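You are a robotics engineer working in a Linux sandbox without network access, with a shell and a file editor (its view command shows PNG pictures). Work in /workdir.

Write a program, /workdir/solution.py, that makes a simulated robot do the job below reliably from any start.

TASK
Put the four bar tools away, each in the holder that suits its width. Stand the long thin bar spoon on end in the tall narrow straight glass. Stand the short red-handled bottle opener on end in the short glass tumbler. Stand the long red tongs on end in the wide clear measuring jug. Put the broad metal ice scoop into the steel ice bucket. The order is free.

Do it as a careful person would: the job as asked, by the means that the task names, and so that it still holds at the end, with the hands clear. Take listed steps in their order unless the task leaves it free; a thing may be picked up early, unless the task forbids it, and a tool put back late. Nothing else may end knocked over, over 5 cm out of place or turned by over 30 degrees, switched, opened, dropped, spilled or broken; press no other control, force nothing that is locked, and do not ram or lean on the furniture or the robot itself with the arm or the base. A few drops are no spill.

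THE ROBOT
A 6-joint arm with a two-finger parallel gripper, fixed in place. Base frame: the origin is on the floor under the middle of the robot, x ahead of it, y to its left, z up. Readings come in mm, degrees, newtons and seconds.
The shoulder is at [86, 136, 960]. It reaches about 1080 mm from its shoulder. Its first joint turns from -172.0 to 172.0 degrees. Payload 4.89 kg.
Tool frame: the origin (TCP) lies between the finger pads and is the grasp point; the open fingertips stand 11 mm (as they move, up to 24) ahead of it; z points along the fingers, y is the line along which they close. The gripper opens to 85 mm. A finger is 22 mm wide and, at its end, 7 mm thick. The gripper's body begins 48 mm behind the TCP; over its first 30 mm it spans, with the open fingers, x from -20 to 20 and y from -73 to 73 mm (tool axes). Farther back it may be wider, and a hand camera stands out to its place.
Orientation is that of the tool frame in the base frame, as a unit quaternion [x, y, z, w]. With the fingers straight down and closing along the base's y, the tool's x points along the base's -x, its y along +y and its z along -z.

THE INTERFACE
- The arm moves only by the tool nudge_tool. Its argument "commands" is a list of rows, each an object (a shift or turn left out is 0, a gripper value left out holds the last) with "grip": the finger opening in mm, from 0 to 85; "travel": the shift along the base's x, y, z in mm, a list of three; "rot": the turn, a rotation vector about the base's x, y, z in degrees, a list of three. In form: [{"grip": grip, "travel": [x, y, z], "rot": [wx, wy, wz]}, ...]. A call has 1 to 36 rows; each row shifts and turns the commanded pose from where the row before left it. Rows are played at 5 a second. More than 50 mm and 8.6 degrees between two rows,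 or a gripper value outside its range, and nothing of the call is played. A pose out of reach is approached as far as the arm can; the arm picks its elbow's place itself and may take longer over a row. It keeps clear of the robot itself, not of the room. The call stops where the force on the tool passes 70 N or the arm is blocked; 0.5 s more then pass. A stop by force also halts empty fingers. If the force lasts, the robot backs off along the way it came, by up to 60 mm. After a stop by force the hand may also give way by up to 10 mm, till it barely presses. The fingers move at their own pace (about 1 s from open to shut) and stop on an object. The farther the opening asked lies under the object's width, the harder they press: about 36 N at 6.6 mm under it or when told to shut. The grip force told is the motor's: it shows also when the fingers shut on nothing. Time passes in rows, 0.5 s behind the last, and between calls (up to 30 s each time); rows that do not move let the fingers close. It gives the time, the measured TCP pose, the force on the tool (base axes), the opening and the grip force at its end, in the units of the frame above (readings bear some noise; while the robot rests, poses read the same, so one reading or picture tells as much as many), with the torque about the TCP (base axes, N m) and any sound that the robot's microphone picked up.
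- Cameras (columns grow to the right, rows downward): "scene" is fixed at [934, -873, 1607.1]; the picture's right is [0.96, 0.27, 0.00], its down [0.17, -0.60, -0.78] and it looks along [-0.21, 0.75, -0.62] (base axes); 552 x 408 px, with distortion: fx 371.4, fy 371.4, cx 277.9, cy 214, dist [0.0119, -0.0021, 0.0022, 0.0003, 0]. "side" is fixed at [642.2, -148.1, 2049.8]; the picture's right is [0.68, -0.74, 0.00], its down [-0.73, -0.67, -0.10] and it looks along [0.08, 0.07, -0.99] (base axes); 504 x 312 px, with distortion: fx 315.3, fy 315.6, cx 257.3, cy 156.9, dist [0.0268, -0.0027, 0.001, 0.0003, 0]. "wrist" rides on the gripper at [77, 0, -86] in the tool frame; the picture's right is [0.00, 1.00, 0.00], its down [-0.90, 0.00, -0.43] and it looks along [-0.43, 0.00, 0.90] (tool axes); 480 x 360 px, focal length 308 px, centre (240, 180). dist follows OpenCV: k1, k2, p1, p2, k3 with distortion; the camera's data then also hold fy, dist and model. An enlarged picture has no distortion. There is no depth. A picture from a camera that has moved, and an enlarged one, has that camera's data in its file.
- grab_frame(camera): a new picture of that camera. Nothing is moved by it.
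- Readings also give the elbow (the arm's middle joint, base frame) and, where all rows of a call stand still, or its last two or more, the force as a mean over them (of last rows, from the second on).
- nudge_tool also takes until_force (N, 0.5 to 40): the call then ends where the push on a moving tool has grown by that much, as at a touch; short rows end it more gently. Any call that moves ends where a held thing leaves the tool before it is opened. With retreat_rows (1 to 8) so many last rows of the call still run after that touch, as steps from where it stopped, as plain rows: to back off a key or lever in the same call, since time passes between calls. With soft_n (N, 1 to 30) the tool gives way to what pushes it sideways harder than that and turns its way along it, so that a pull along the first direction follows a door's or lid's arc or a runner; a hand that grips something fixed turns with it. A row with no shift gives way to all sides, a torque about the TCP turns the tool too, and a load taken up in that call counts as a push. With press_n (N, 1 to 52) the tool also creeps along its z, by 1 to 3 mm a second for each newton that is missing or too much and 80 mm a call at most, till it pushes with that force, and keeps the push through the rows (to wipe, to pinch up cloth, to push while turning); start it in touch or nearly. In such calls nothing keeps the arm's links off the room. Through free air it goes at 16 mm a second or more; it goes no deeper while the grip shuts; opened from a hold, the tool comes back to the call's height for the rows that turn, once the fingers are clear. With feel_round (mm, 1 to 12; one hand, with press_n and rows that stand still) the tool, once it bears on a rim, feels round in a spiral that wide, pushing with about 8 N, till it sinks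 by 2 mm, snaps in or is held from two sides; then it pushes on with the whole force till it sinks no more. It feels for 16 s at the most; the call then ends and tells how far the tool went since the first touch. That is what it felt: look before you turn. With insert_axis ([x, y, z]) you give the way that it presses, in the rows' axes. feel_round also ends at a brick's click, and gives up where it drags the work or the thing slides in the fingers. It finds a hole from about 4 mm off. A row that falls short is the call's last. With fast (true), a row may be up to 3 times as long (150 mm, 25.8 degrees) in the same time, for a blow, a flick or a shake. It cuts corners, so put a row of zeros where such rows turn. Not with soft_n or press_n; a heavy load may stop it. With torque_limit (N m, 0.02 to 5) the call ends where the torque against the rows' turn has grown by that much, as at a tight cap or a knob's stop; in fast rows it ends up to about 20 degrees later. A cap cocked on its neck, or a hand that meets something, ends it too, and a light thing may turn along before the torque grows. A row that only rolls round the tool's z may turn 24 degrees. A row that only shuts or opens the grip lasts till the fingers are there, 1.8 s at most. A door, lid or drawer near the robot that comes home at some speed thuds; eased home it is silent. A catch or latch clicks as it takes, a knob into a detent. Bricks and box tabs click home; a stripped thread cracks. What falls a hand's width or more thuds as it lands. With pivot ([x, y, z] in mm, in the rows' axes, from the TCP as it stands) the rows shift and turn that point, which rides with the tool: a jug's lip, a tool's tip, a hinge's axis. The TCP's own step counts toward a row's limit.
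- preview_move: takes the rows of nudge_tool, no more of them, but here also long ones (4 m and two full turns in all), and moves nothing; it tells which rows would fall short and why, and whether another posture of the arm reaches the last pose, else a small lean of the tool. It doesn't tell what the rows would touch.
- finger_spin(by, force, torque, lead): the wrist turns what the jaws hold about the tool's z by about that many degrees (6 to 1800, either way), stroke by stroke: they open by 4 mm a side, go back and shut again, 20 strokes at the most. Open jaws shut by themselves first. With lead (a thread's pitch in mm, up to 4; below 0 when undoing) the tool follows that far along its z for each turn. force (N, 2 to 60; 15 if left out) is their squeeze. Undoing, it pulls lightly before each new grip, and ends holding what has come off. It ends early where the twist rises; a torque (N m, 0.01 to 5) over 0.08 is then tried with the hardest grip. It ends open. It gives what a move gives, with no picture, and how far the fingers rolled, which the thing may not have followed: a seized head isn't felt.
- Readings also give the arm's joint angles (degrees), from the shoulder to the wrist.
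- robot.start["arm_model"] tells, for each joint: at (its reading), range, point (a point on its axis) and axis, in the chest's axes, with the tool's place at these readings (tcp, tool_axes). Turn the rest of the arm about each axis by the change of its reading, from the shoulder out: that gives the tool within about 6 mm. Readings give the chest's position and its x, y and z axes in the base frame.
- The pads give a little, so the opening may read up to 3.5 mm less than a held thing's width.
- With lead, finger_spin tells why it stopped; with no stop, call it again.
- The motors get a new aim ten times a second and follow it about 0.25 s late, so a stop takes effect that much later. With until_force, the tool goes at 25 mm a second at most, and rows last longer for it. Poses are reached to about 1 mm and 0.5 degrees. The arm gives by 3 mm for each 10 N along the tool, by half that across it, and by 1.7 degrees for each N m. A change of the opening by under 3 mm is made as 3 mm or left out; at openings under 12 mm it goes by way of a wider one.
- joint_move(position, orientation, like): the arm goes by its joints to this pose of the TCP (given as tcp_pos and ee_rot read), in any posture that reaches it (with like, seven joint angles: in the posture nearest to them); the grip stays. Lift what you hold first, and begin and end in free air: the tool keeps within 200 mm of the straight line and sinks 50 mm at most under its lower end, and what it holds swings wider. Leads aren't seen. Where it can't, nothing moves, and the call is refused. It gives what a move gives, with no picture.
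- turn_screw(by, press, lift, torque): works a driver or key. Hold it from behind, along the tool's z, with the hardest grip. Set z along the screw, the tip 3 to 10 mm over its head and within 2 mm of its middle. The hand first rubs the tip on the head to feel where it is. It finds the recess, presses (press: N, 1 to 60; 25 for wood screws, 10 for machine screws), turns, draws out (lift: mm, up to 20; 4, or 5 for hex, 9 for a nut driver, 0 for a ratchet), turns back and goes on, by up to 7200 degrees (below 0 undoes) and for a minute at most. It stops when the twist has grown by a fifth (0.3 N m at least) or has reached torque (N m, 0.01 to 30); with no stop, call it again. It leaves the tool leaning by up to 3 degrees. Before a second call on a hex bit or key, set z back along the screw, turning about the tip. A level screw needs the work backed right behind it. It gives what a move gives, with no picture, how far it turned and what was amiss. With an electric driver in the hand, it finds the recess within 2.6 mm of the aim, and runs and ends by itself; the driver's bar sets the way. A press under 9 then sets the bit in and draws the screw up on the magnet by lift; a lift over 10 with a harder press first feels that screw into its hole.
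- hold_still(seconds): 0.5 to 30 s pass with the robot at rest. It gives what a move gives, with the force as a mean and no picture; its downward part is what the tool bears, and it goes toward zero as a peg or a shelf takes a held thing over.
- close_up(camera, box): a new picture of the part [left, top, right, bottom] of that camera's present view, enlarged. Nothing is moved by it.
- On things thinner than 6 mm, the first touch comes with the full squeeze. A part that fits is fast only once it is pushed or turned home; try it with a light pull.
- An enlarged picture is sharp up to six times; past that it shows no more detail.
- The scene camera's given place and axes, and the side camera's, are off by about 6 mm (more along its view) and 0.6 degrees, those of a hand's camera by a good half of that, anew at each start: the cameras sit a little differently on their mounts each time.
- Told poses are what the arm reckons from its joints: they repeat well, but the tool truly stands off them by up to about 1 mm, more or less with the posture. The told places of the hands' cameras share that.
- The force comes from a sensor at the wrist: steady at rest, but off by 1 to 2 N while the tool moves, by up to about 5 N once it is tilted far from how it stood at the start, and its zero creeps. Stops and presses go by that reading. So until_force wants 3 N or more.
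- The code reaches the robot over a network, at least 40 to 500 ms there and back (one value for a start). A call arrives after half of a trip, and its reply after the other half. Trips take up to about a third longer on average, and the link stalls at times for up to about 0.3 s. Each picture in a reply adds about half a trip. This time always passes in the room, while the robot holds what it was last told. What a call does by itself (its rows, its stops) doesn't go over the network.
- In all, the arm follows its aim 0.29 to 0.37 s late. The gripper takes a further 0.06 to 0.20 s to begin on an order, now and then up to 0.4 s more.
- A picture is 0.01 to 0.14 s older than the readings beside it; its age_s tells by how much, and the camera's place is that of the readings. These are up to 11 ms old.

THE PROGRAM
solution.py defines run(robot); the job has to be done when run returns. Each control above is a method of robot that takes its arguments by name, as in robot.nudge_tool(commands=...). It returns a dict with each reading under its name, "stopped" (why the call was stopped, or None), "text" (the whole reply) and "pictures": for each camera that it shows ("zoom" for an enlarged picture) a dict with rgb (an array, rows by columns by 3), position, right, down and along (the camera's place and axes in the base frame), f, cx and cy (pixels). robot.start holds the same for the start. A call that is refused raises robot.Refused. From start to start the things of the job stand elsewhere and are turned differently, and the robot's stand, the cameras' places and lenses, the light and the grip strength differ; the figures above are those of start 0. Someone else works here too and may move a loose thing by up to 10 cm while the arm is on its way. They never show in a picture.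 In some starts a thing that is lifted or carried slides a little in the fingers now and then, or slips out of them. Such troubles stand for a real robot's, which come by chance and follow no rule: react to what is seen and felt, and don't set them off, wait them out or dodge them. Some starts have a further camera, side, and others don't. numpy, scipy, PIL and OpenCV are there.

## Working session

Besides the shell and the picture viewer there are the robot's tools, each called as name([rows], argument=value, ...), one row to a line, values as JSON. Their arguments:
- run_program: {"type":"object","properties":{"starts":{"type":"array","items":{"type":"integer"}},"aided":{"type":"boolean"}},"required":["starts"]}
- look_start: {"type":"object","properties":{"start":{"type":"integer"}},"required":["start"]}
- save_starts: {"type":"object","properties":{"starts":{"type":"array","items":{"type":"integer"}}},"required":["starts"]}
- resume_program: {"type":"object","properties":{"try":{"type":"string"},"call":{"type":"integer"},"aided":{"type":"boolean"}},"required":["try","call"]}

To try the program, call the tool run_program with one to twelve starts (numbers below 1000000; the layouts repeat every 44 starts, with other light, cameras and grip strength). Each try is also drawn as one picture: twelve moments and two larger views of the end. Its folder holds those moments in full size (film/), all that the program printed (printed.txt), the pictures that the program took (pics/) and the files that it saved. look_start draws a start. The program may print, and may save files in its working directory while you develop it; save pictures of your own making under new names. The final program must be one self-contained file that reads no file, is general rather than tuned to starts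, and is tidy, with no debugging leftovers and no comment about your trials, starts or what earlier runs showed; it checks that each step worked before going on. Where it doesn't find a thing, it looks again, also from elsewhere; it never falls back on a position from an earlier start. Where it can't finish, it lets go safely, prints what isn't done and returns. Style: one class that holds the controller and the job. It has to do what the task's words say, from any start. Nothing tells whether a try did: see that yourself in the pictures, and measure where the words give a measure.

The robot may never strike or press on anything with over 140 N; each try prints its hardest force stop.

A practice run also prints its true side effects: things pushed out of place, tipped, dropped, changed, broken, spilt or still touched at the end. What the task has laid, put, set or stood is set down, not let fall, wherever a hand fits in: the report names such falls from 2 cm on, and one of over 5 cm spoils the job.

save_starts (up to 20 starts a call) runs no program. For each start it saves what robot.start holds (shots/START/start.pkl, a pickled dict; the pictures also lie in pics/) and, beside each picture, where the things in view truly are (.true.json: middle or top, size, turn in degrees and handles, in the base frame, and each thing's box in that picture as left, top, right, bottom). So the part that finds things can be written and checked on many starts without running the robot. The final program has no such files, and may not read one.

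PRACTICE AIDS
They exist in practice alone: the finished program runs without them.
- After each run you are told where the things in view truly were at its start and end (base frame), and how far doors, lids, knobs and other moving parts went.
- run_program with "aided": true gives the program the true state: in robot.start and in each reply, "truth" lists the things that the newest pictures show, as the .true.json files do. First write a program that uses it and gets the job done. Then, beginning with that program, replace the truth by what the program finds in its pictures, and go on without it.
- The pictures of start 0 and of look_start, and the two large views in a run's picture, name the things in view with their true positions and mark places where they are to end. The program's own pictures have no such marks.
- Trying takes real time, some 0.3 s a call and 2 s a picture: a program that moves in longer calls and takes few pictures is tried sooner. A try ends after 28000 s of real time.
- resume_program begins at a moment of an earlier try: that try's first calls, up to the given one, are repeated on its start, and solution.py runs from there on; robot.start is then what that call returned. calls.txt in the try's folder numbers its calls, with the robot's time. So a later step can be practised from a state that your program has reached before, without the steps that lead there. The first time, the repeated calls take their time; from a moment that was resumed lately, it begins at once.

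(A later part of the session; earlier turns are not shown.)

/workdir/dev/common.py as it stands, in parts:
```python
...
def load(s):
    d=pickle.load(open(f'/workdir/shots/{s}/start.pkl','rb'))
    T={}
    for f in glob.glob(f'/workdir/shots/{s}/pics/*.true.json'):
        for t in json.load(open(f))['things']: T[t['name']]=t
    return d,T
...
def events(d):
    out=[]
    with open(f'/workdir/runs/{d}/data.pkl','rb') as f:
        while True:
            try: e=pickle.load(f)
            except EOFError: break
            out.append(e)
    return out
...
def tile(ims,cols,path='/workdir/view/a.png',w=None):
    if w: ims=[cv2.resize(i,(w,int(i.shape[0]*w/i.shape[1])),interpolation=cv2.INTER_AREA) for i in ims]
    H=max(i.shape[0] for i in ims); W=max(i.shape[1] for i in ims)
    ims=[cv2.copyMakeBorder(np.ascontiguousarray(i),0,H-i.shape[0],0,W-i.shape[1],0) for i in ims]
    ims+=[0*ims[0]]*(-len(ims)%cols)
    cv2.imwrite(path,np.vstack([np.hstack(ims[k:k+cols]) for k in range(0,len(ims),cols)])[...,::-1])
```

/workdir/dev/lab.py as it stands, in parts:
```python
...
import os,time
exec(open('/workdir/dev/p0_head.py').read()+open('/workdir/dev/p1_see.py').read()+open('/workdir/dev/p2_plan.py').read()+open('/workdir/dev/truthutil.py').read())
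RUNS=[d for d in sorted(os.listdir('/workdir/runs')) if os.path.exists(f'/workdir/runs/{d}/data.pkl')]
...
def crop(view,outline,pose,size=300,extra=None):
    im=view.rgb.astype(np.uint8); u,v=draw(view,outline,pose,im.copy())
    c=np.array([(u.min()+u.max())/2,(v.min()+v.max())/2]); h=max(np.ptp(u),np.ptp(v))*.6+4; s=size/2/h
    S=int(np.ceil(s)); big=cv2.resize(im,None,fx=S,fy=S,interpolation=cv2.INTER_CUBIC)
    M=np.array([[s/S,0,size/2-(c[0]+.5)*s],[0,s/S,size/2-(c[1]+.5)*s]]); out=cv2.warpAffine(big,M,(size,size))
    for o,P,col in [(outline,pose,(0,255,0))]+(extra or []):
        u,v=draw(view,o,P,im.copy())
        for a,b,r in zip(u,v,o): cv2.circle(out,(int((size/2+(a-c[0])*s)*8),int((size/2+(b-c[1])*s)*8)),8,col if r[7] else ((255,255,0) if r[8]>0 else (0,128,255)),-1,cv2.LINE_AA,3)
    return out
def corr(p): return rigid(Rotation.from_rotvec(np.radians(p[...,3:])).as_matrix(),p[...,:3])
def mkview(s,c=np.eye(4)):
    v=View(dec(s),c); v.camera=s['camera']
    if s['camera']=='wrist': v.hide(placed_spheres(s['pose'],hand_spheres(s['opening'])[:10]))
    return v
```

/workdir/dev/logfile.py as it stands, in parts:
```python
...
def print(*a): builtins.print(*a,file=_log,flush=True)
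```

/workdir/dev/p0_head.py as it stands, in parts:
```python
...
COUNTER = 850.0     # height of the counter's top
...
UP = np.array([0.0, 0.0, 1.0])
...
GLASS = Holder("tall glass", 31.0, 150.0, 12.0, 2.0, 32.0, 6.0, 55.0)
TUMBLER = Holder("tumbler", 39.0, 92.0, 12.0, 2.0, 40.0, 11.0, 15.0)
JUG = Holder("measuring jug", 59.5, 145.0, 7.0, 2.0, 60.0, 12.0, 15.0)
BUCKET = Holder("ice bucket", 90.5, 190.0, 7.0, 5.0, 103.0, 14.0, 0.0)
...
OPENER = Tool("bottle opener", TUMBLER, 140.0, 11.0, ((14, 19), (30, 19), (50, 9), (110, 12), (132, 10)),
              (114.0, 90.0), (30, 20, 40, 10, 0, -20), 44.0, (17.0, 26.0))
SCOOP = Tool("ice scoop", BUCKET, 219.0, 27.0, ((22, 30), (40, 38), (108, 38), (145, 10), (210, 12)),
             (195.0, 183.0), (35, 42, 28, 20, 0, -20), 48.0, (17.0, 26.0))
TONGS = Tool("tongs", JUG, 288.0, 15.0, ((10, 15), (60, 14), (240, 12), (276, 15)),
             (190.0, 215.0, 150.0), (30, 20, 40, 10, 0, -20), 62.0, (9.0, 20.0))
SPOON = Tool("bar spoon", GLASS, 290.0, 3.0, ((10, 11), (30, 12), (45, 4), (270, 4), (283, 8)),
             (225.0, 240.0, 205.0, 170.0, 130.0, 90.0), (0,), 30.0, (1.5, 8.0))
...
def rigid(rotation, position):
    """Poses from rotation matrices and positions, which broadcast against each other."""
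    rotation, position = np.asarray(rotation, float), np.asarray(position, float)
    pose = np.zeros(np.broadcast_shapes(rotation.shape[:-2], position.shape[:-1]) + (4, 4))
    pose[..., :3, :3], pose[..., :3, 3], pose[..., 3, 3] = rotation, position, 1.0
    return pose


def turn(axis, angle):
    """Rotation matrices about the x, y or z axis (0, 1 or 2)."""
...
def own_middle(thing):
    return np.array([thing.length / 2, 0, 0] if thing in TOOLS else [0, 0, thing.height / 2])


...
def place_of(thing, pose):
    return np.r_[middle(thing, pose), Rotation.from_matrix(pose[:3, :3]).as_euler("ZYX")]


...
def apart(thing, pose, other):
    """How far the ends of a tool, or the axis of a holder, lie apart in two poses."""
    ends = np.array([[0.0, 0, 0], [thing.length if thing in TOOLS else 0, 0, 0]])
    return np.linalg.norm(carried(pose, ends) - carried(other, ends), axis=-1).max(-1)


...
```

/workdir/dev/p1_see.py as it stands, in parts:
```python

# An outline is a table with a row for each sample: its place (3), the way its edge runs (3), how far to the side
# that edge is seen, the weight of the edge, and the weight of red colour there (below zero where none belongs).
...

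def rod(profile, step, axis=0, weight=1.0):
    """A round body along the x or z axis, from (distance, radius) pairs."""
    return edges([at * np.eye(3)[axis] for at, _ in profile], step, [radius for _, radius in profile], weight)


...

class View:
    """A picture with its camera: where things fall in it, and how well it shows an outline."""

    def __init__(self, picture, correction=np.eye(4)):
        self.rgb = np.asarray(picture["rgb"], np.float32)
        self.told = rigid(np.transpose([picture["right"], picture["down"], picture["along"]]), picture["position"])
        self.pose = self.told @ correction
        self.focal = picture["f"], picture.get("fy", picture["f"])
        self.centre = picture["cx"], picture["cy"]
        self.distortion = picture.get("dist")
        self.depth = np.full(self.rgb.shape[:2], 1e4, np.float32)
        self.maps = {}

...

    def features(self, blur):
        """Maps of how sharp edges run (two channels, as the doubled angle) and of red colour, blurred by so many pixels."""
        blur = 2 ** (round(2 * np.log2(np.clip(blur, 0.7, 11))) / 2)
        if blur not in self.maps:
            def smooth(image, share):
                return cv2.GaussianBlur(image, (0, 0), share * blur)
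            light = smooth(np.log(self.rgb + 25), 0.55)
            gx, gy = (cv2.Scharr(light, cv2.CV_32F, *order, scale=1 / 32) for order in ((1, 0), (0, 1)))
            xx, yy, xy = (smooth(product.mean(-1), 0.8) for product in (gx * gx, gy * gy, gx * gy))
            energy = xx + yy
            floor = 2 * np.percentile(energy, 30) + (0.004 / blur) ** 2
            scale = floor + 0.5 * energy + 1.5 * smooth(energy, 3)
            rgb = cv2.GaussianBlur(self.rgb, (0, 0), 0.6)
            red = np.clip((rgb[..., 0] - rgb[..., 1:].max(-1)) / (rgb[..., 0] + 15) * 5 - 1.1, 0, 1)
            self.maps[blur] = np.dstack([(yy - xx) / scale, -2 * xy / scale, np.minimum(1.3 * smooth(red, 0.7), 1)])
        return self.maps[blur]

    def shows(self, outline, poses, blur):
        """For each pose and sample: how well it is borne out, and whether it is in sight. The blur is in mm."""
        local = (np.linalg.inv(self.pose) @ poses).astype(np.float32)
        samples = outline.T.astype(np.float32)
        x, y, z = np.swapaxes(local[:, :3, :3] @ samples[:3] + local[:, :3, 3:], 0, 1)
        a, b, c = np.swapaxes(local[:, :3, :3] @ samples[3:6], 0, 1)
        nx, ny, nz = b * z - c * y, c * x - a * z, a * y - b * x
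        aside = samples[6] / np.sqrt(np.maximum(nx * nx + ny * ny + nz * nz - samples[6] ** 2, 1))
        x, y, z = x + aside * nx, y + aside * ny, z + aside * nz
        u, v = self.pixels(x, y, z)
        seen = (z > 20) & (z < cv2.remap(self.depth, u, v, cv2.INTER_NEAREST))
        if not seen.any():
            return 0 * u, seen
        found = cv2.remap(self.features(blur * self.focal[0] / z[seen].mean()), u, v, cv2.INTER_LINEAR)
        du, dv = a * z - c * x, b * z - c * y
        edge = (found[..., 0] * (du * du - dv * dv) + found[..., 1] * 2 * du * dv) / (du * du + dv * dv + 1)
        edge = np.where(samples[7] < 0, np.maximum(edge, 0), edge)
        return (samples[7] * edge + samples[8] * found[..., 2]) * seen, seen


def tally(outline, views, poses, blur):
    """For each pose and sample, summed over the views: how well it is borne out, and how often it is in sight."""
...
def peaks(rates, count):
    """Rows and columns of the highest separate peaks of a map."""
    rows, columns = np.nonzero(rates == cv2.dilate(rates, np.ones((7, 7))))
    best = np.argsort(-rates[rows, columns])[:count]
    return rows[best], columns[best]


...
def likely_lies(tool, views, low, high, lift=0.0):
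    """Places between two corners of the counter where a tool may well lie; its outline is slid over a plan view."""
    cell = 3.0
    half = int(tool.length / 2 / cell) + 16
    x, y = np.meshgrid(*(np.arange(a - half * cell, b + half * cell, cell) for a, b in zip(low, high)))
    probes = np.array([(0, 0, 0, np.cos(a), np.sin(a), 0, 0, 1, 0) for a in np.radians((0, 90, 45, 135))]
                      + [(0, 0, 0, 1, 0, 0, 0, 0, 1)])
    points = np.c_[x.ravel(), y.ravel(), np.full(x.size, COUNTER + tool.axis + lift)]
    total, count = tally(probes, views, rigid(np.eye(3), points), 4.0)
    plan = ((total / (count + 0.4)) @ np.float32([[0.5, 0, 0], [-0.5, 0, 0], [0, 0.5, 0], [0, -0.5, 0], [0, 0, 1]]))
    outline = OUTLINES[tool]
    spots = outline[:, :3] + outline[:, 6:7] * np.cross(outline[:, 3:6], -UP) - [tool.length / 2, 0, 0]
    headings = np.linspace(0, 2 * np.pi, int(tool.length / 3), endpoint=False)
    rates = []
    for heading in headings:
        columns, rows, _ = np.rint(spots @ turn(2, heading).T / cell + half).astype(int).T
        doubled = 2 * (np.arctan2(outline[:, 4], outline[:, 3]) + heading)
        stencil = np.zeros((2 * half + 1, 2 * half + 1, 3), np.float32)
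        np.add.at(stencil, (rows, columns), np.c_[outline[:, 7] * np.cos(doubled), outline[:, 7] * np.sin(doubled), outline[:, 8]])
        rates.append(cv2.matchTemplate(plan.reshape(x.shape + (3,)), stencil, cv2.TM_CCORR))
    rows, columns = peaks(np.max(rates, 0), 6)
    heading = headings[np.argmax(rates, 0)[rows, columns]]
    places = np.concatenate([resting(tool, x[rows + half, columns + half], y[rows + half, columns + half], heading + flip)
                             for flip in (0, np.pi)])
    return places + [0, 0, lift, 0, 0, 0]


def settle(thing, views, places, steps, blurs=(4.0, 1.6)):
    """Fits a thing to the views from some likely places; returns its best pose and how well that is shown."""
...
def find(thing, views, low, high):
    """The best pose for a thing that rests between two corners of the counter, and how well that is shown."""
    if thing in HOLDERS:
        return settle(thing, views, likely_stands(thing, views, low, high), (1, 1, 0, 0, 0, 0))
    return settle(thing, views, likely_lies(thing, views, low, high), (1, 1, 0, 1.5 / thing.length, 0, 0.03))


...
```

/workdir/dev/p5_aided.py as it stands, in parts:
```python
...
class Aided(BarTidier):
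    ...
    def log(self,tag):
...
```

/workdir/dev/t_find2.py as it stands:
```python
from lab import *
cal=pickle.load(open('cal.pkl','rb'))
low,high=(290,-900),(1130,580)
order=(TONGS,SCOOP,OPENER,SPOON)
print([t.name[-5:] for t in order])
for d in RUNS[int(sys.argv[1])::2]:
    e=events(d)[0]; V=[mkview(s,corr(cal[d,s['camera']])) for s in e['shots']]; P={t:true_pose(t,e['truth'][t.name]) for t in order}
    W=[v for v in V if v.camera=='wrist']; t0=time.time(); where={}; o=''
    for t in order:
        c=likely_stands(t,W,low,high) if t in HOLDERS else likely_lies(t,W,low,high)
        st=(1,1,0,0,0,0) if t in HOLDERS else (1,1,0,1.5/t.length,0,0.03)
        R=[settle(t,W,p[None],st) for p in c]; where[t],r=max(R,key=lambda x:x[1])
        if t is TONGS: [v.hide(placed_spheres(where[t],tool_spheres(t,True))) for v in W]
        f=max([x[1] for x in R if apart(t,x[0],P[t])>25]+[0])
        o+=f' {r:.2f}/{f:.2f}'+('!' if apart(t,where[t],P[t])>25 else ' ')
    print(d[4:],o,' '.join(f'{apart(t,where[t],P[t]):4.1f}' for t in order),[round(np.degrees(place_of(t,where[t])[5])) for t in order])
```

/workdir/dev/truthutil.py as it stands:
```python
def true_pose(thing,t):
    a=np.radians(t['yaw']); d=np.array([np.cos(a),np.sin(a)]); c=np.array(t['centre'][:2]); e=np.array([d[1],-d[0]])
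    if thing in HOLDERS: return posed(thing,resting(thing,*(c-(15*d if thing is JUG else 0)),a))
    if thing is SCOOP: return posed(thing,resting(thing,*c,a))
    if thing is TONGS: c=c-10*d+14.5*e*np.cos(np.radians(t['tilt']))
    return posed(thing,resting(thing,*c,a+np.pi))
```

View /workdir/view/a.png

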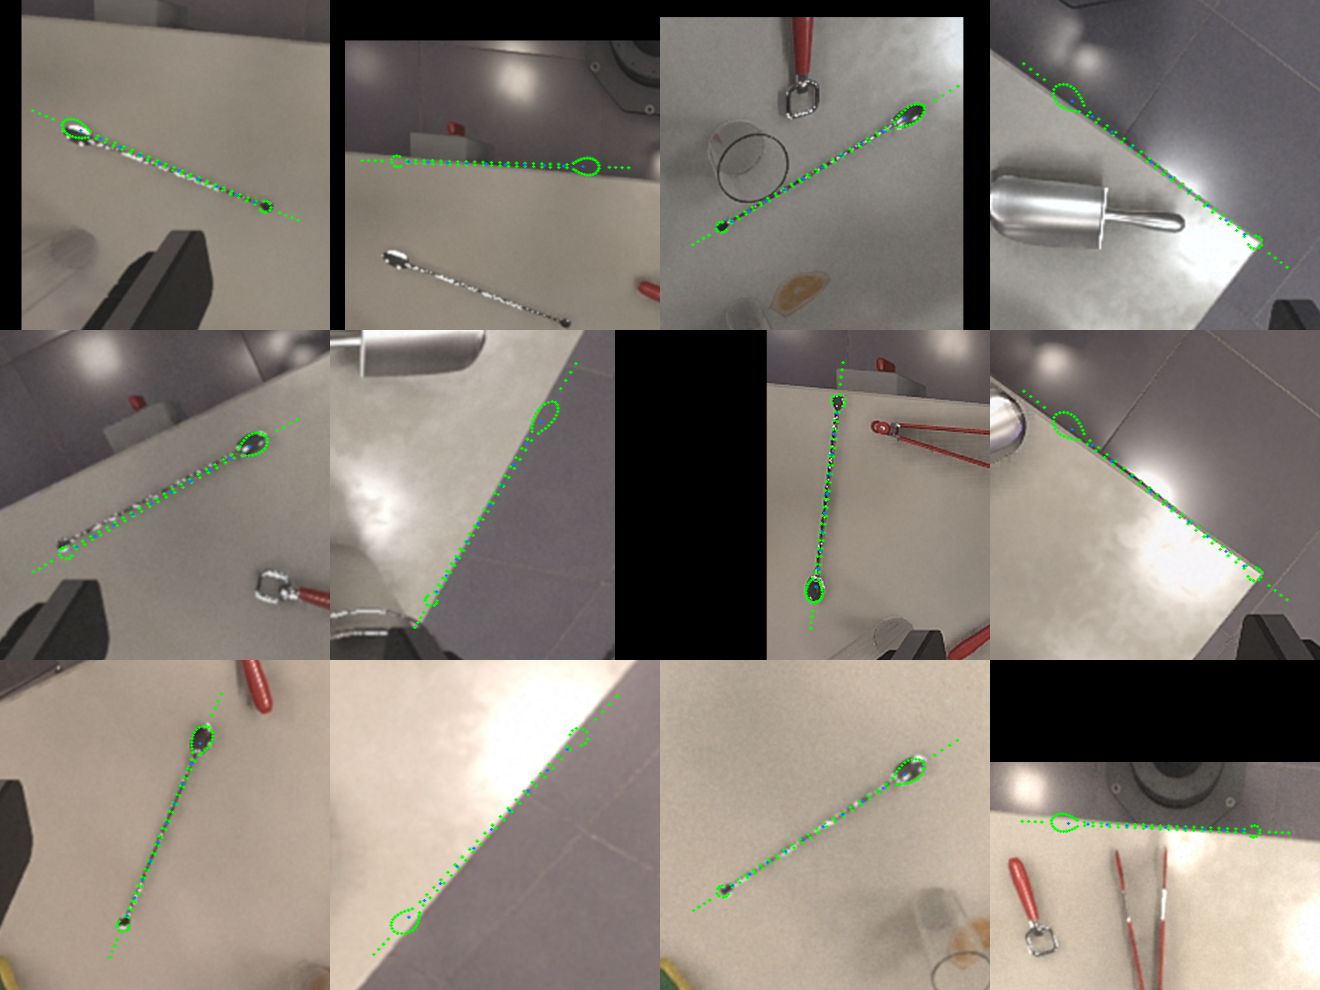

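```bash
cd /workdir/dev; python3 - <<'E'
s=open('p1_see.py').read()
a=s.index('# An outline is'); b=s.index('def rod(')
s=s[:a]+'''# An outline is a table with a row for each sample: its place (3), the way it runs (3), how far to the side it is
# seen, and its weights (3) for an edge, for red colour and for a thin part. A weight below zero: none belongs there.
EDGE, RED, THIN = np.eye(3)


def line(points, step, weights=EDGE, radii=None):
    """Samples along a line or, with radii, along both sides of a round body."""
    points = np.array(points, float)
    marks = np.r_[0, np.cumsum(np.linalg.norm(np.diff(points, axis=0), axis=1))]
    cuts = np.linspace(0, marks[-1], max(round(marks[-1] / step), 1) + 1)
    ends = np.stack([np.interp(cuts, marks, column) for column in points.T], 1)
    way = np.diff(ends, axis=0)
    way /= np.linalg.norm(way, axis=1, keepdims=True)
    radius = np.interp((cuts[1:] + cuts[:-1]) / 2, marks, np.broadcast_to(radii or 0.0, marks.shape))
    return np.concatenate([np.c_[(ends[1:] + ends[:-1]) / 2, way, side * radius, np.tile(weights, (len(way), 1))]
                           for side in ((1, -1) if radii else (1,))])


def stretch(start, end, step, weights):
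    """Samples along a tool's axis."""
    return line([(start, 0, 0), (end, 0, 0)], step, weights)


def rod(profile, step, weights=EDGE, axis=0):
    """Both sides of a round body along the x or z axis, from (distance, radius) pairs."""
    return line([at * np.eye(3)[axis] for at, _ in profile], step, weights, [radius for _, radius in profile])


def ring(radius, height, step, weights=EDGE, x=0.0, tube=None):
    angle = np.linspace(0, 2 * np.pi, 73)
    return line(np.c_[x + radius * np.cos(angle), radius * np.sin(angle), 0 * angle + height], step, weights, tube)


def mirrored(samples, axis=1):
    sign = np.ones(10)
    sign[[axis, axis + 3]] = -1
    return np.r_[samples, samples * sign]


def tongs_outline(spread):
    """The tongs with their tips that far to each side."""
    def arm(*points):
        return [(u, np.interp(u, (0, 250), (spread, 8)), z) for u, z in points]
    plate = np.r_[line(arm((0, 0), (3, 9), (18, 14.5), (36, 12), (52, 5)), 9), line(arm((54, 6), (99, 9)), 15),
                  line(arm((99, 10.5), (244, 10.5)), 18)]
    colours = np.r_[line(arm((6, 0), (46, 0)), 10, 2 * RED), line(arm((64, 0), (90, 0)), 13, -2 * RED),
                    line(arm((104, 0), (240, 0)), 17, 2 * RED)]
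    return np.r_[mirrored(np.r_[mirrored(plate, 2), colours]), ring(7, 0, 9, x=280), stretch(260, 284, 8, 2 * RED)]


OUTLINES = {
    SPOON: np.r_[mirrored(line([(0, 0, 2), (2, 5.5, 2), (8, 10.5, 2), (17, 12, 2), (28, 9, 2), (38, 3, 2)], 4)),
                 mirrored(line([(6, 4, 2), (17, 7, 2), (30, 4, 2)], 6, THIN)), stretch(36, 288, 7, 1.5 * THIN - 2 * RED),
                 rod([(276, 6), (282, 7.5), (288, 6)], 4), line([(290, -4, 0), (290, 4, 0)], 4),
                 rod([(50, 12), (265, 12)], 18, -1.5 * THIN),
                 stretch(-24, -6, 6, -2 * THIN), stretch(296, 314, 6, -2 * THIN)],
    OPENER: np.r_[mirrored(line([(2.7, 0, 0), (2.7, 10, 0), (5, 15.5, 0), (10, 17.5, 0), (29, 17.5, 0), (36, 13, 0),
                                 (41, 5, 0)], 6, 0.5 * EDGE + THIN - RED)),
                  rod([(50, 7.5), (109, 11.5), (131, 10.3), (137, 7)], 8), line([(140, -4, 0), (140, 4, 0)], 4),
                  stretch(54, 136, 8, 2 * RED), stretch(12, 28, 8, -3 * THIN), stretch(146, 158, 6, -2 * RED),
                  rod([(60, 20), (135, 22)], 18, -RED)],
    SCOOP: np.r_[mirrored(np.r_[line([(0, 0, -21), (1.5, 11, -20), (7, 21, -17), (14, 29, -11), (26, 35, -4)], 5),
                                line([(26, 35, -4), (40, 37, 1), (56, 37.5, 4), (129, 36, 5)], 10),
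                                line([(129, 36, 5), (129, 0, 5)], 5)]),
                 rod([(134, 7), (147, 7), (200, 11), (212, 9.5)], 10), line([(219, -4, 0), (219, 4, 0)], 3),
                 stretch(10, 215, 25, -3 * RED)],
    TONGS: tongs_outline(35),
    GLASS: np.r_[ring(31, 150, 7), ring(30, 6, 14, 0.7 * EDGE), rod([(8, 30), (145, 31.5)], 17, axis=2)],
    TUMBLER: np.r_[ring(39, 92, 8), ring(36, 6, 16, 0.7 * EDGE), rod([(8, 36.5), (88, 40)], 13, axis=2)],
    JUG: np.r_[ring(60, 144.5, 13), ring(49.5, 2, 14), rod([(5, 52), (140, 60.5)], 11, axis=2)],
    BUCKET: np.r_[ring(91, 184.5, 18, tube=3.8), ring(80, 2, 25, 0.5 * EDGE), rod([(5, 80), (165, 87)], 16, axis=2)],
}
JUG_HANDLE = line([(62, 0, 133), (92, 0, 124), (97, 0, 110), (94, 0, 36)], 8, radii=9.0)


'''+s[s.index('class View'):]
a=s.index('    def features('); b=s.index('    def shows(')
s=s[:a]+'''    def features(self, blur, scale):
        """Maps of how sharp edges run (as the doubled angle), of red colour and of thin parts, at these pixels a mm."""
        blur, window = (2 ** (round(2 * np.log2(size)) / 2) for size in (np.clip(blur * scale, 0.7, 11), 25 * scale))
        if (blur, window) not in self.maps:
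            def smooth(image, share):
                return cv2.GaussianBlur(image, (0, 0), share * blur)
            light = np.log(self.rgb + np.float32(25))
            gx, gy = (cv2.Scharr(smooth(light, 0.55), cv2.CV_32F, *order, scale=1 / 32) for order in ((1, 0), (0, 1)))
            xx, yy, xy = (smooth(product.mean(-1), 0.8) for product in (gx * gx, gy * gy, gx * gy))
            energy = xx + yy
            energy = 2 * np.percentile(energy, 30) + (0.004 / blur) ** 2 + 0.5 * energy + 1.5 * smooth(energy, 3)
            rgb = cv2.GaussianBlur(self.rgb.astype(np.float32), (0, 0), 0.6)
            red = np.clip((rgb[..., 0] - rgb[..., 1:].max(-1)) / (rgb[..., 0] + 15) * 5 - 1.1, 0, 1)
            ground = cv2.medianBlur(self.rgb[..., 1], 2 * int(min(window, 100)) + 1)
            thin = smooth(np.abs(light[..., 1] - np.log(ground + np.float32(25))), 0.8)
            self.maps[blur, window] = np.float32(np.dstack([
                (yy - xx) / energy, -2 * xy / energy, np.minimum(1.3 * smooth(red, 0.7), 1),
                thin / (0.07 + 0.6 * thin + 0.7 * smooth(thin, 3))]))
        return self.maps[blur, window]

'''+s[b:]
s=s.replace("self.features(blur * self.focal[0] / z[seen].mean())","self.features(blur, self.focal[0] / z[seen].mean())")
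s=s.replace("        edge = np.where(samples[7] < 0, np.maximum(edge, 0), edge)\n","").replace("samples[8] * found[..., 2]) * seen","samples[8] * found[..., 2] + samples[9] * found[..., 3]) * seen")
s=s.replace('self.rgb = np.asarray(picture["rgb"], np.float32)','self.rgb = np.asarray(picture["rgb"], np.uint8)')
a=s.index('    probes = np.array'); b=s.index('    rows, columns = peaks(np.max(rates, 0), 6)')
s=s[:a]+'''    probes = np.array([(0, 0, 0, np.cos(angle), np.sin(angle), 0, 0, *weights) for angle, weights in zip(
        np.radians((0, 90, 45, 135, 0, 0)), (EDGE, EDGE, EDGE, EDGE, RED, THIN))])
    points = np.c_[x.ravel(), y.ravel(), np.full(x.size, COUNTER + tool.axis + lift)]
    total, count = tally(probes, views, rigid(np.eye(3), points), 4.0)
    seen = (total / (count + 0.4)).reshape(x.shape + (6,))
    plan = np.dstack([(seen[..., 0:4:2] - seen[..., 1:4:2]) / 2, seen[..., 4:]])
    outline = OUTLINES[tool]
    spots = outline[:, :3] + outline[:, 6:7] * np.cross(outline[:, 3:6], -UP) - own_middle(tool)
    headings = np.linspace(0, 2 * np.pi, int(tool.length / 3), endpoint=False)
    rates = []
    for heading in headings:
        columns, rows, _ = np.rint(spots @ turn(2, heading).T / cell + half).astype(int).T
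        doubled = 2 * (np.arctan2(outline[:, 4], outline[:, 3]) + heading)
        weights = np.c_[outline[:, 7] * np.cos(doubled), outline[:, 7] * np.sin(doubled), outline[:, 8:]]
        stencil = np.zeros((2 * half + 1, 2 * half + 1, 4), np.float32)
        np.add.at(stencil, (rows, columns), weights)
        rates.append(cv2.matchTemplate(plan, stencil, cv2.TM_CCORR))
'''+s[b:]
s=s.replace("cell) + 16","cell) + 10")
open('p1_see.py','w').write(s)
s=open('lab.py').read()
s=s.replace("col if r[7] else ((255,255,0) if r[8]>0 else (0,128,255))","col if r[7] else ((255,255,0) if r[8:].max()>0 else (0,128,255))")
open('lab.py','w').write(s)
E
export OMP_NUM_THREADS=1; (python3 t_find2.py 0 > /tmp/a.txt &  python3 t_find2.py 1 > /tmp/b.txt; wait); cat /tmp/a.txt /tmp/b.txt
```

```text
['tongs', 'scoop', 'pener', 'spoon']
start10  0.68/0.34  0.52/0.26  0.62/0.43  0.46/0.43   0.5  2.3  2.2  0.9 [3, 11, 15, 6]
start1  0.63/0.33  0.41/0.26  0.66/0.46  0.46/0.38   0.4 15.4  2.4  2.9 [-4, 18, 3, 5]
start12  0.69/0.39  0.49/0.28  0.63/0.37  0.53/0.46   3.4  1.4  0.8  4.1 [0, 10, 5, 5]
start15  0.66/0.34  0.47/0.27  0.68/0.43  0.54/0.46   1.0  0.8  1.7  1.4 [0, 4, 4, 12]
start2  0.52/0.25  0.40/0.24  0.62/0.45  0.38/0.38!  1.0  5.5  0.7 290.7 [8, 16, 4, -50]
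start4  0.68/0.35  0.46/0.28  0.67/0.40  0.50/0.39   1.4  1.6  1.7  1.8 [-3, 8, -1, -7]
start7  0.66/0.36  0.54/0.25  0.75/0.50  0.54/0.47   1.4  2.9  2.1  3.4 [-2, 9, 4, 11]
['tongs', 'scoop', 'pener', 'spoon']
start23  0.60/0.28  0.50/0.27  0.71/0.49  0.51/0.47   2.6  1.9  1.6  1.8 [-2, 8, 0, 3]
start11  0.67/0.37  0.48/0.28  0.71/0.47  0.58/0.52   1.5  3.1  0.5  0.8 [-6, 14, 10, -3]
start13  0.64/0.32  0.42/0.27  0.59/0.43  0.41/0.40   2.9  2.8  1.3  2.2 [1, 9, 9, 8]
start18  0.63/0.33  0.49/0.28  0.66/0.45  0.44/0.41   2.1  3.3  1.5  3.4 [-2, 7, 10, 8]
start3  0.74/0.39  0.47/0.28  0.68/0.48  0.52/0.47   1.5  1.5  1.0  2.4 [4, 11, 3, -15]
start6  0.69/0.37  0.52/0.28  0.64/0.44  0.42/0.42   0.9  2.6  1.5  7.6 [-4, 11, 12, 3]
start9  0.59/0.27  0.42/0.26  0.64/0.45  0.51/0.40   1.4 15.2  1.8  1.2 [-8, 17, 1, 2]
```

```bash
cd /workdir/dev; cat > t.py <<'E'
from lab import *
cal=pickle.load(open('cal.pkl','rb')); ims=[]
low,high=(290,-900),(1130,580)
for d,t in (('009_start1',SCOOP),('009_start9',SCOOP),('009_start2',SPOON),('009_start6',SPOON)):
    e=events(d)[0]; V=[mkview(s,corr(cal[d,s['camera']])) for s in e['shots']]; P=true_pose(t,e['truth'][t.name])
    W=[v for v in V if v.camera=='wrist']; st=(1,1,0,1.5/t.length,0,0.03)
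    F,f=find(t,W,low,high); tr=settle(t,W,place_of(t,P)[None],st,(1.6,))
    print(d,round(tr[1],2),round(apart(t,tr[0],P),1),round(f,2),round(apart(t,F,P),1))
    for v in sorted(W,key=lambda v:-v.shows(OUTLINES[t],P[None],3)[1].mean())[:2]:
        for Q in (tr[0],F): ims.append(crop(v,OUTLINES[t],Q,330))
tile(ims,4)
E
python3 t.py
```

```text
009_start1 0.47 3.6 0.47 3.5
009_start9 0.44 3.4 0.45 3.5
009_start2 0.37 1.2 0.39 4.6
009_start6 0.42 8.6 0.42 296.9
```

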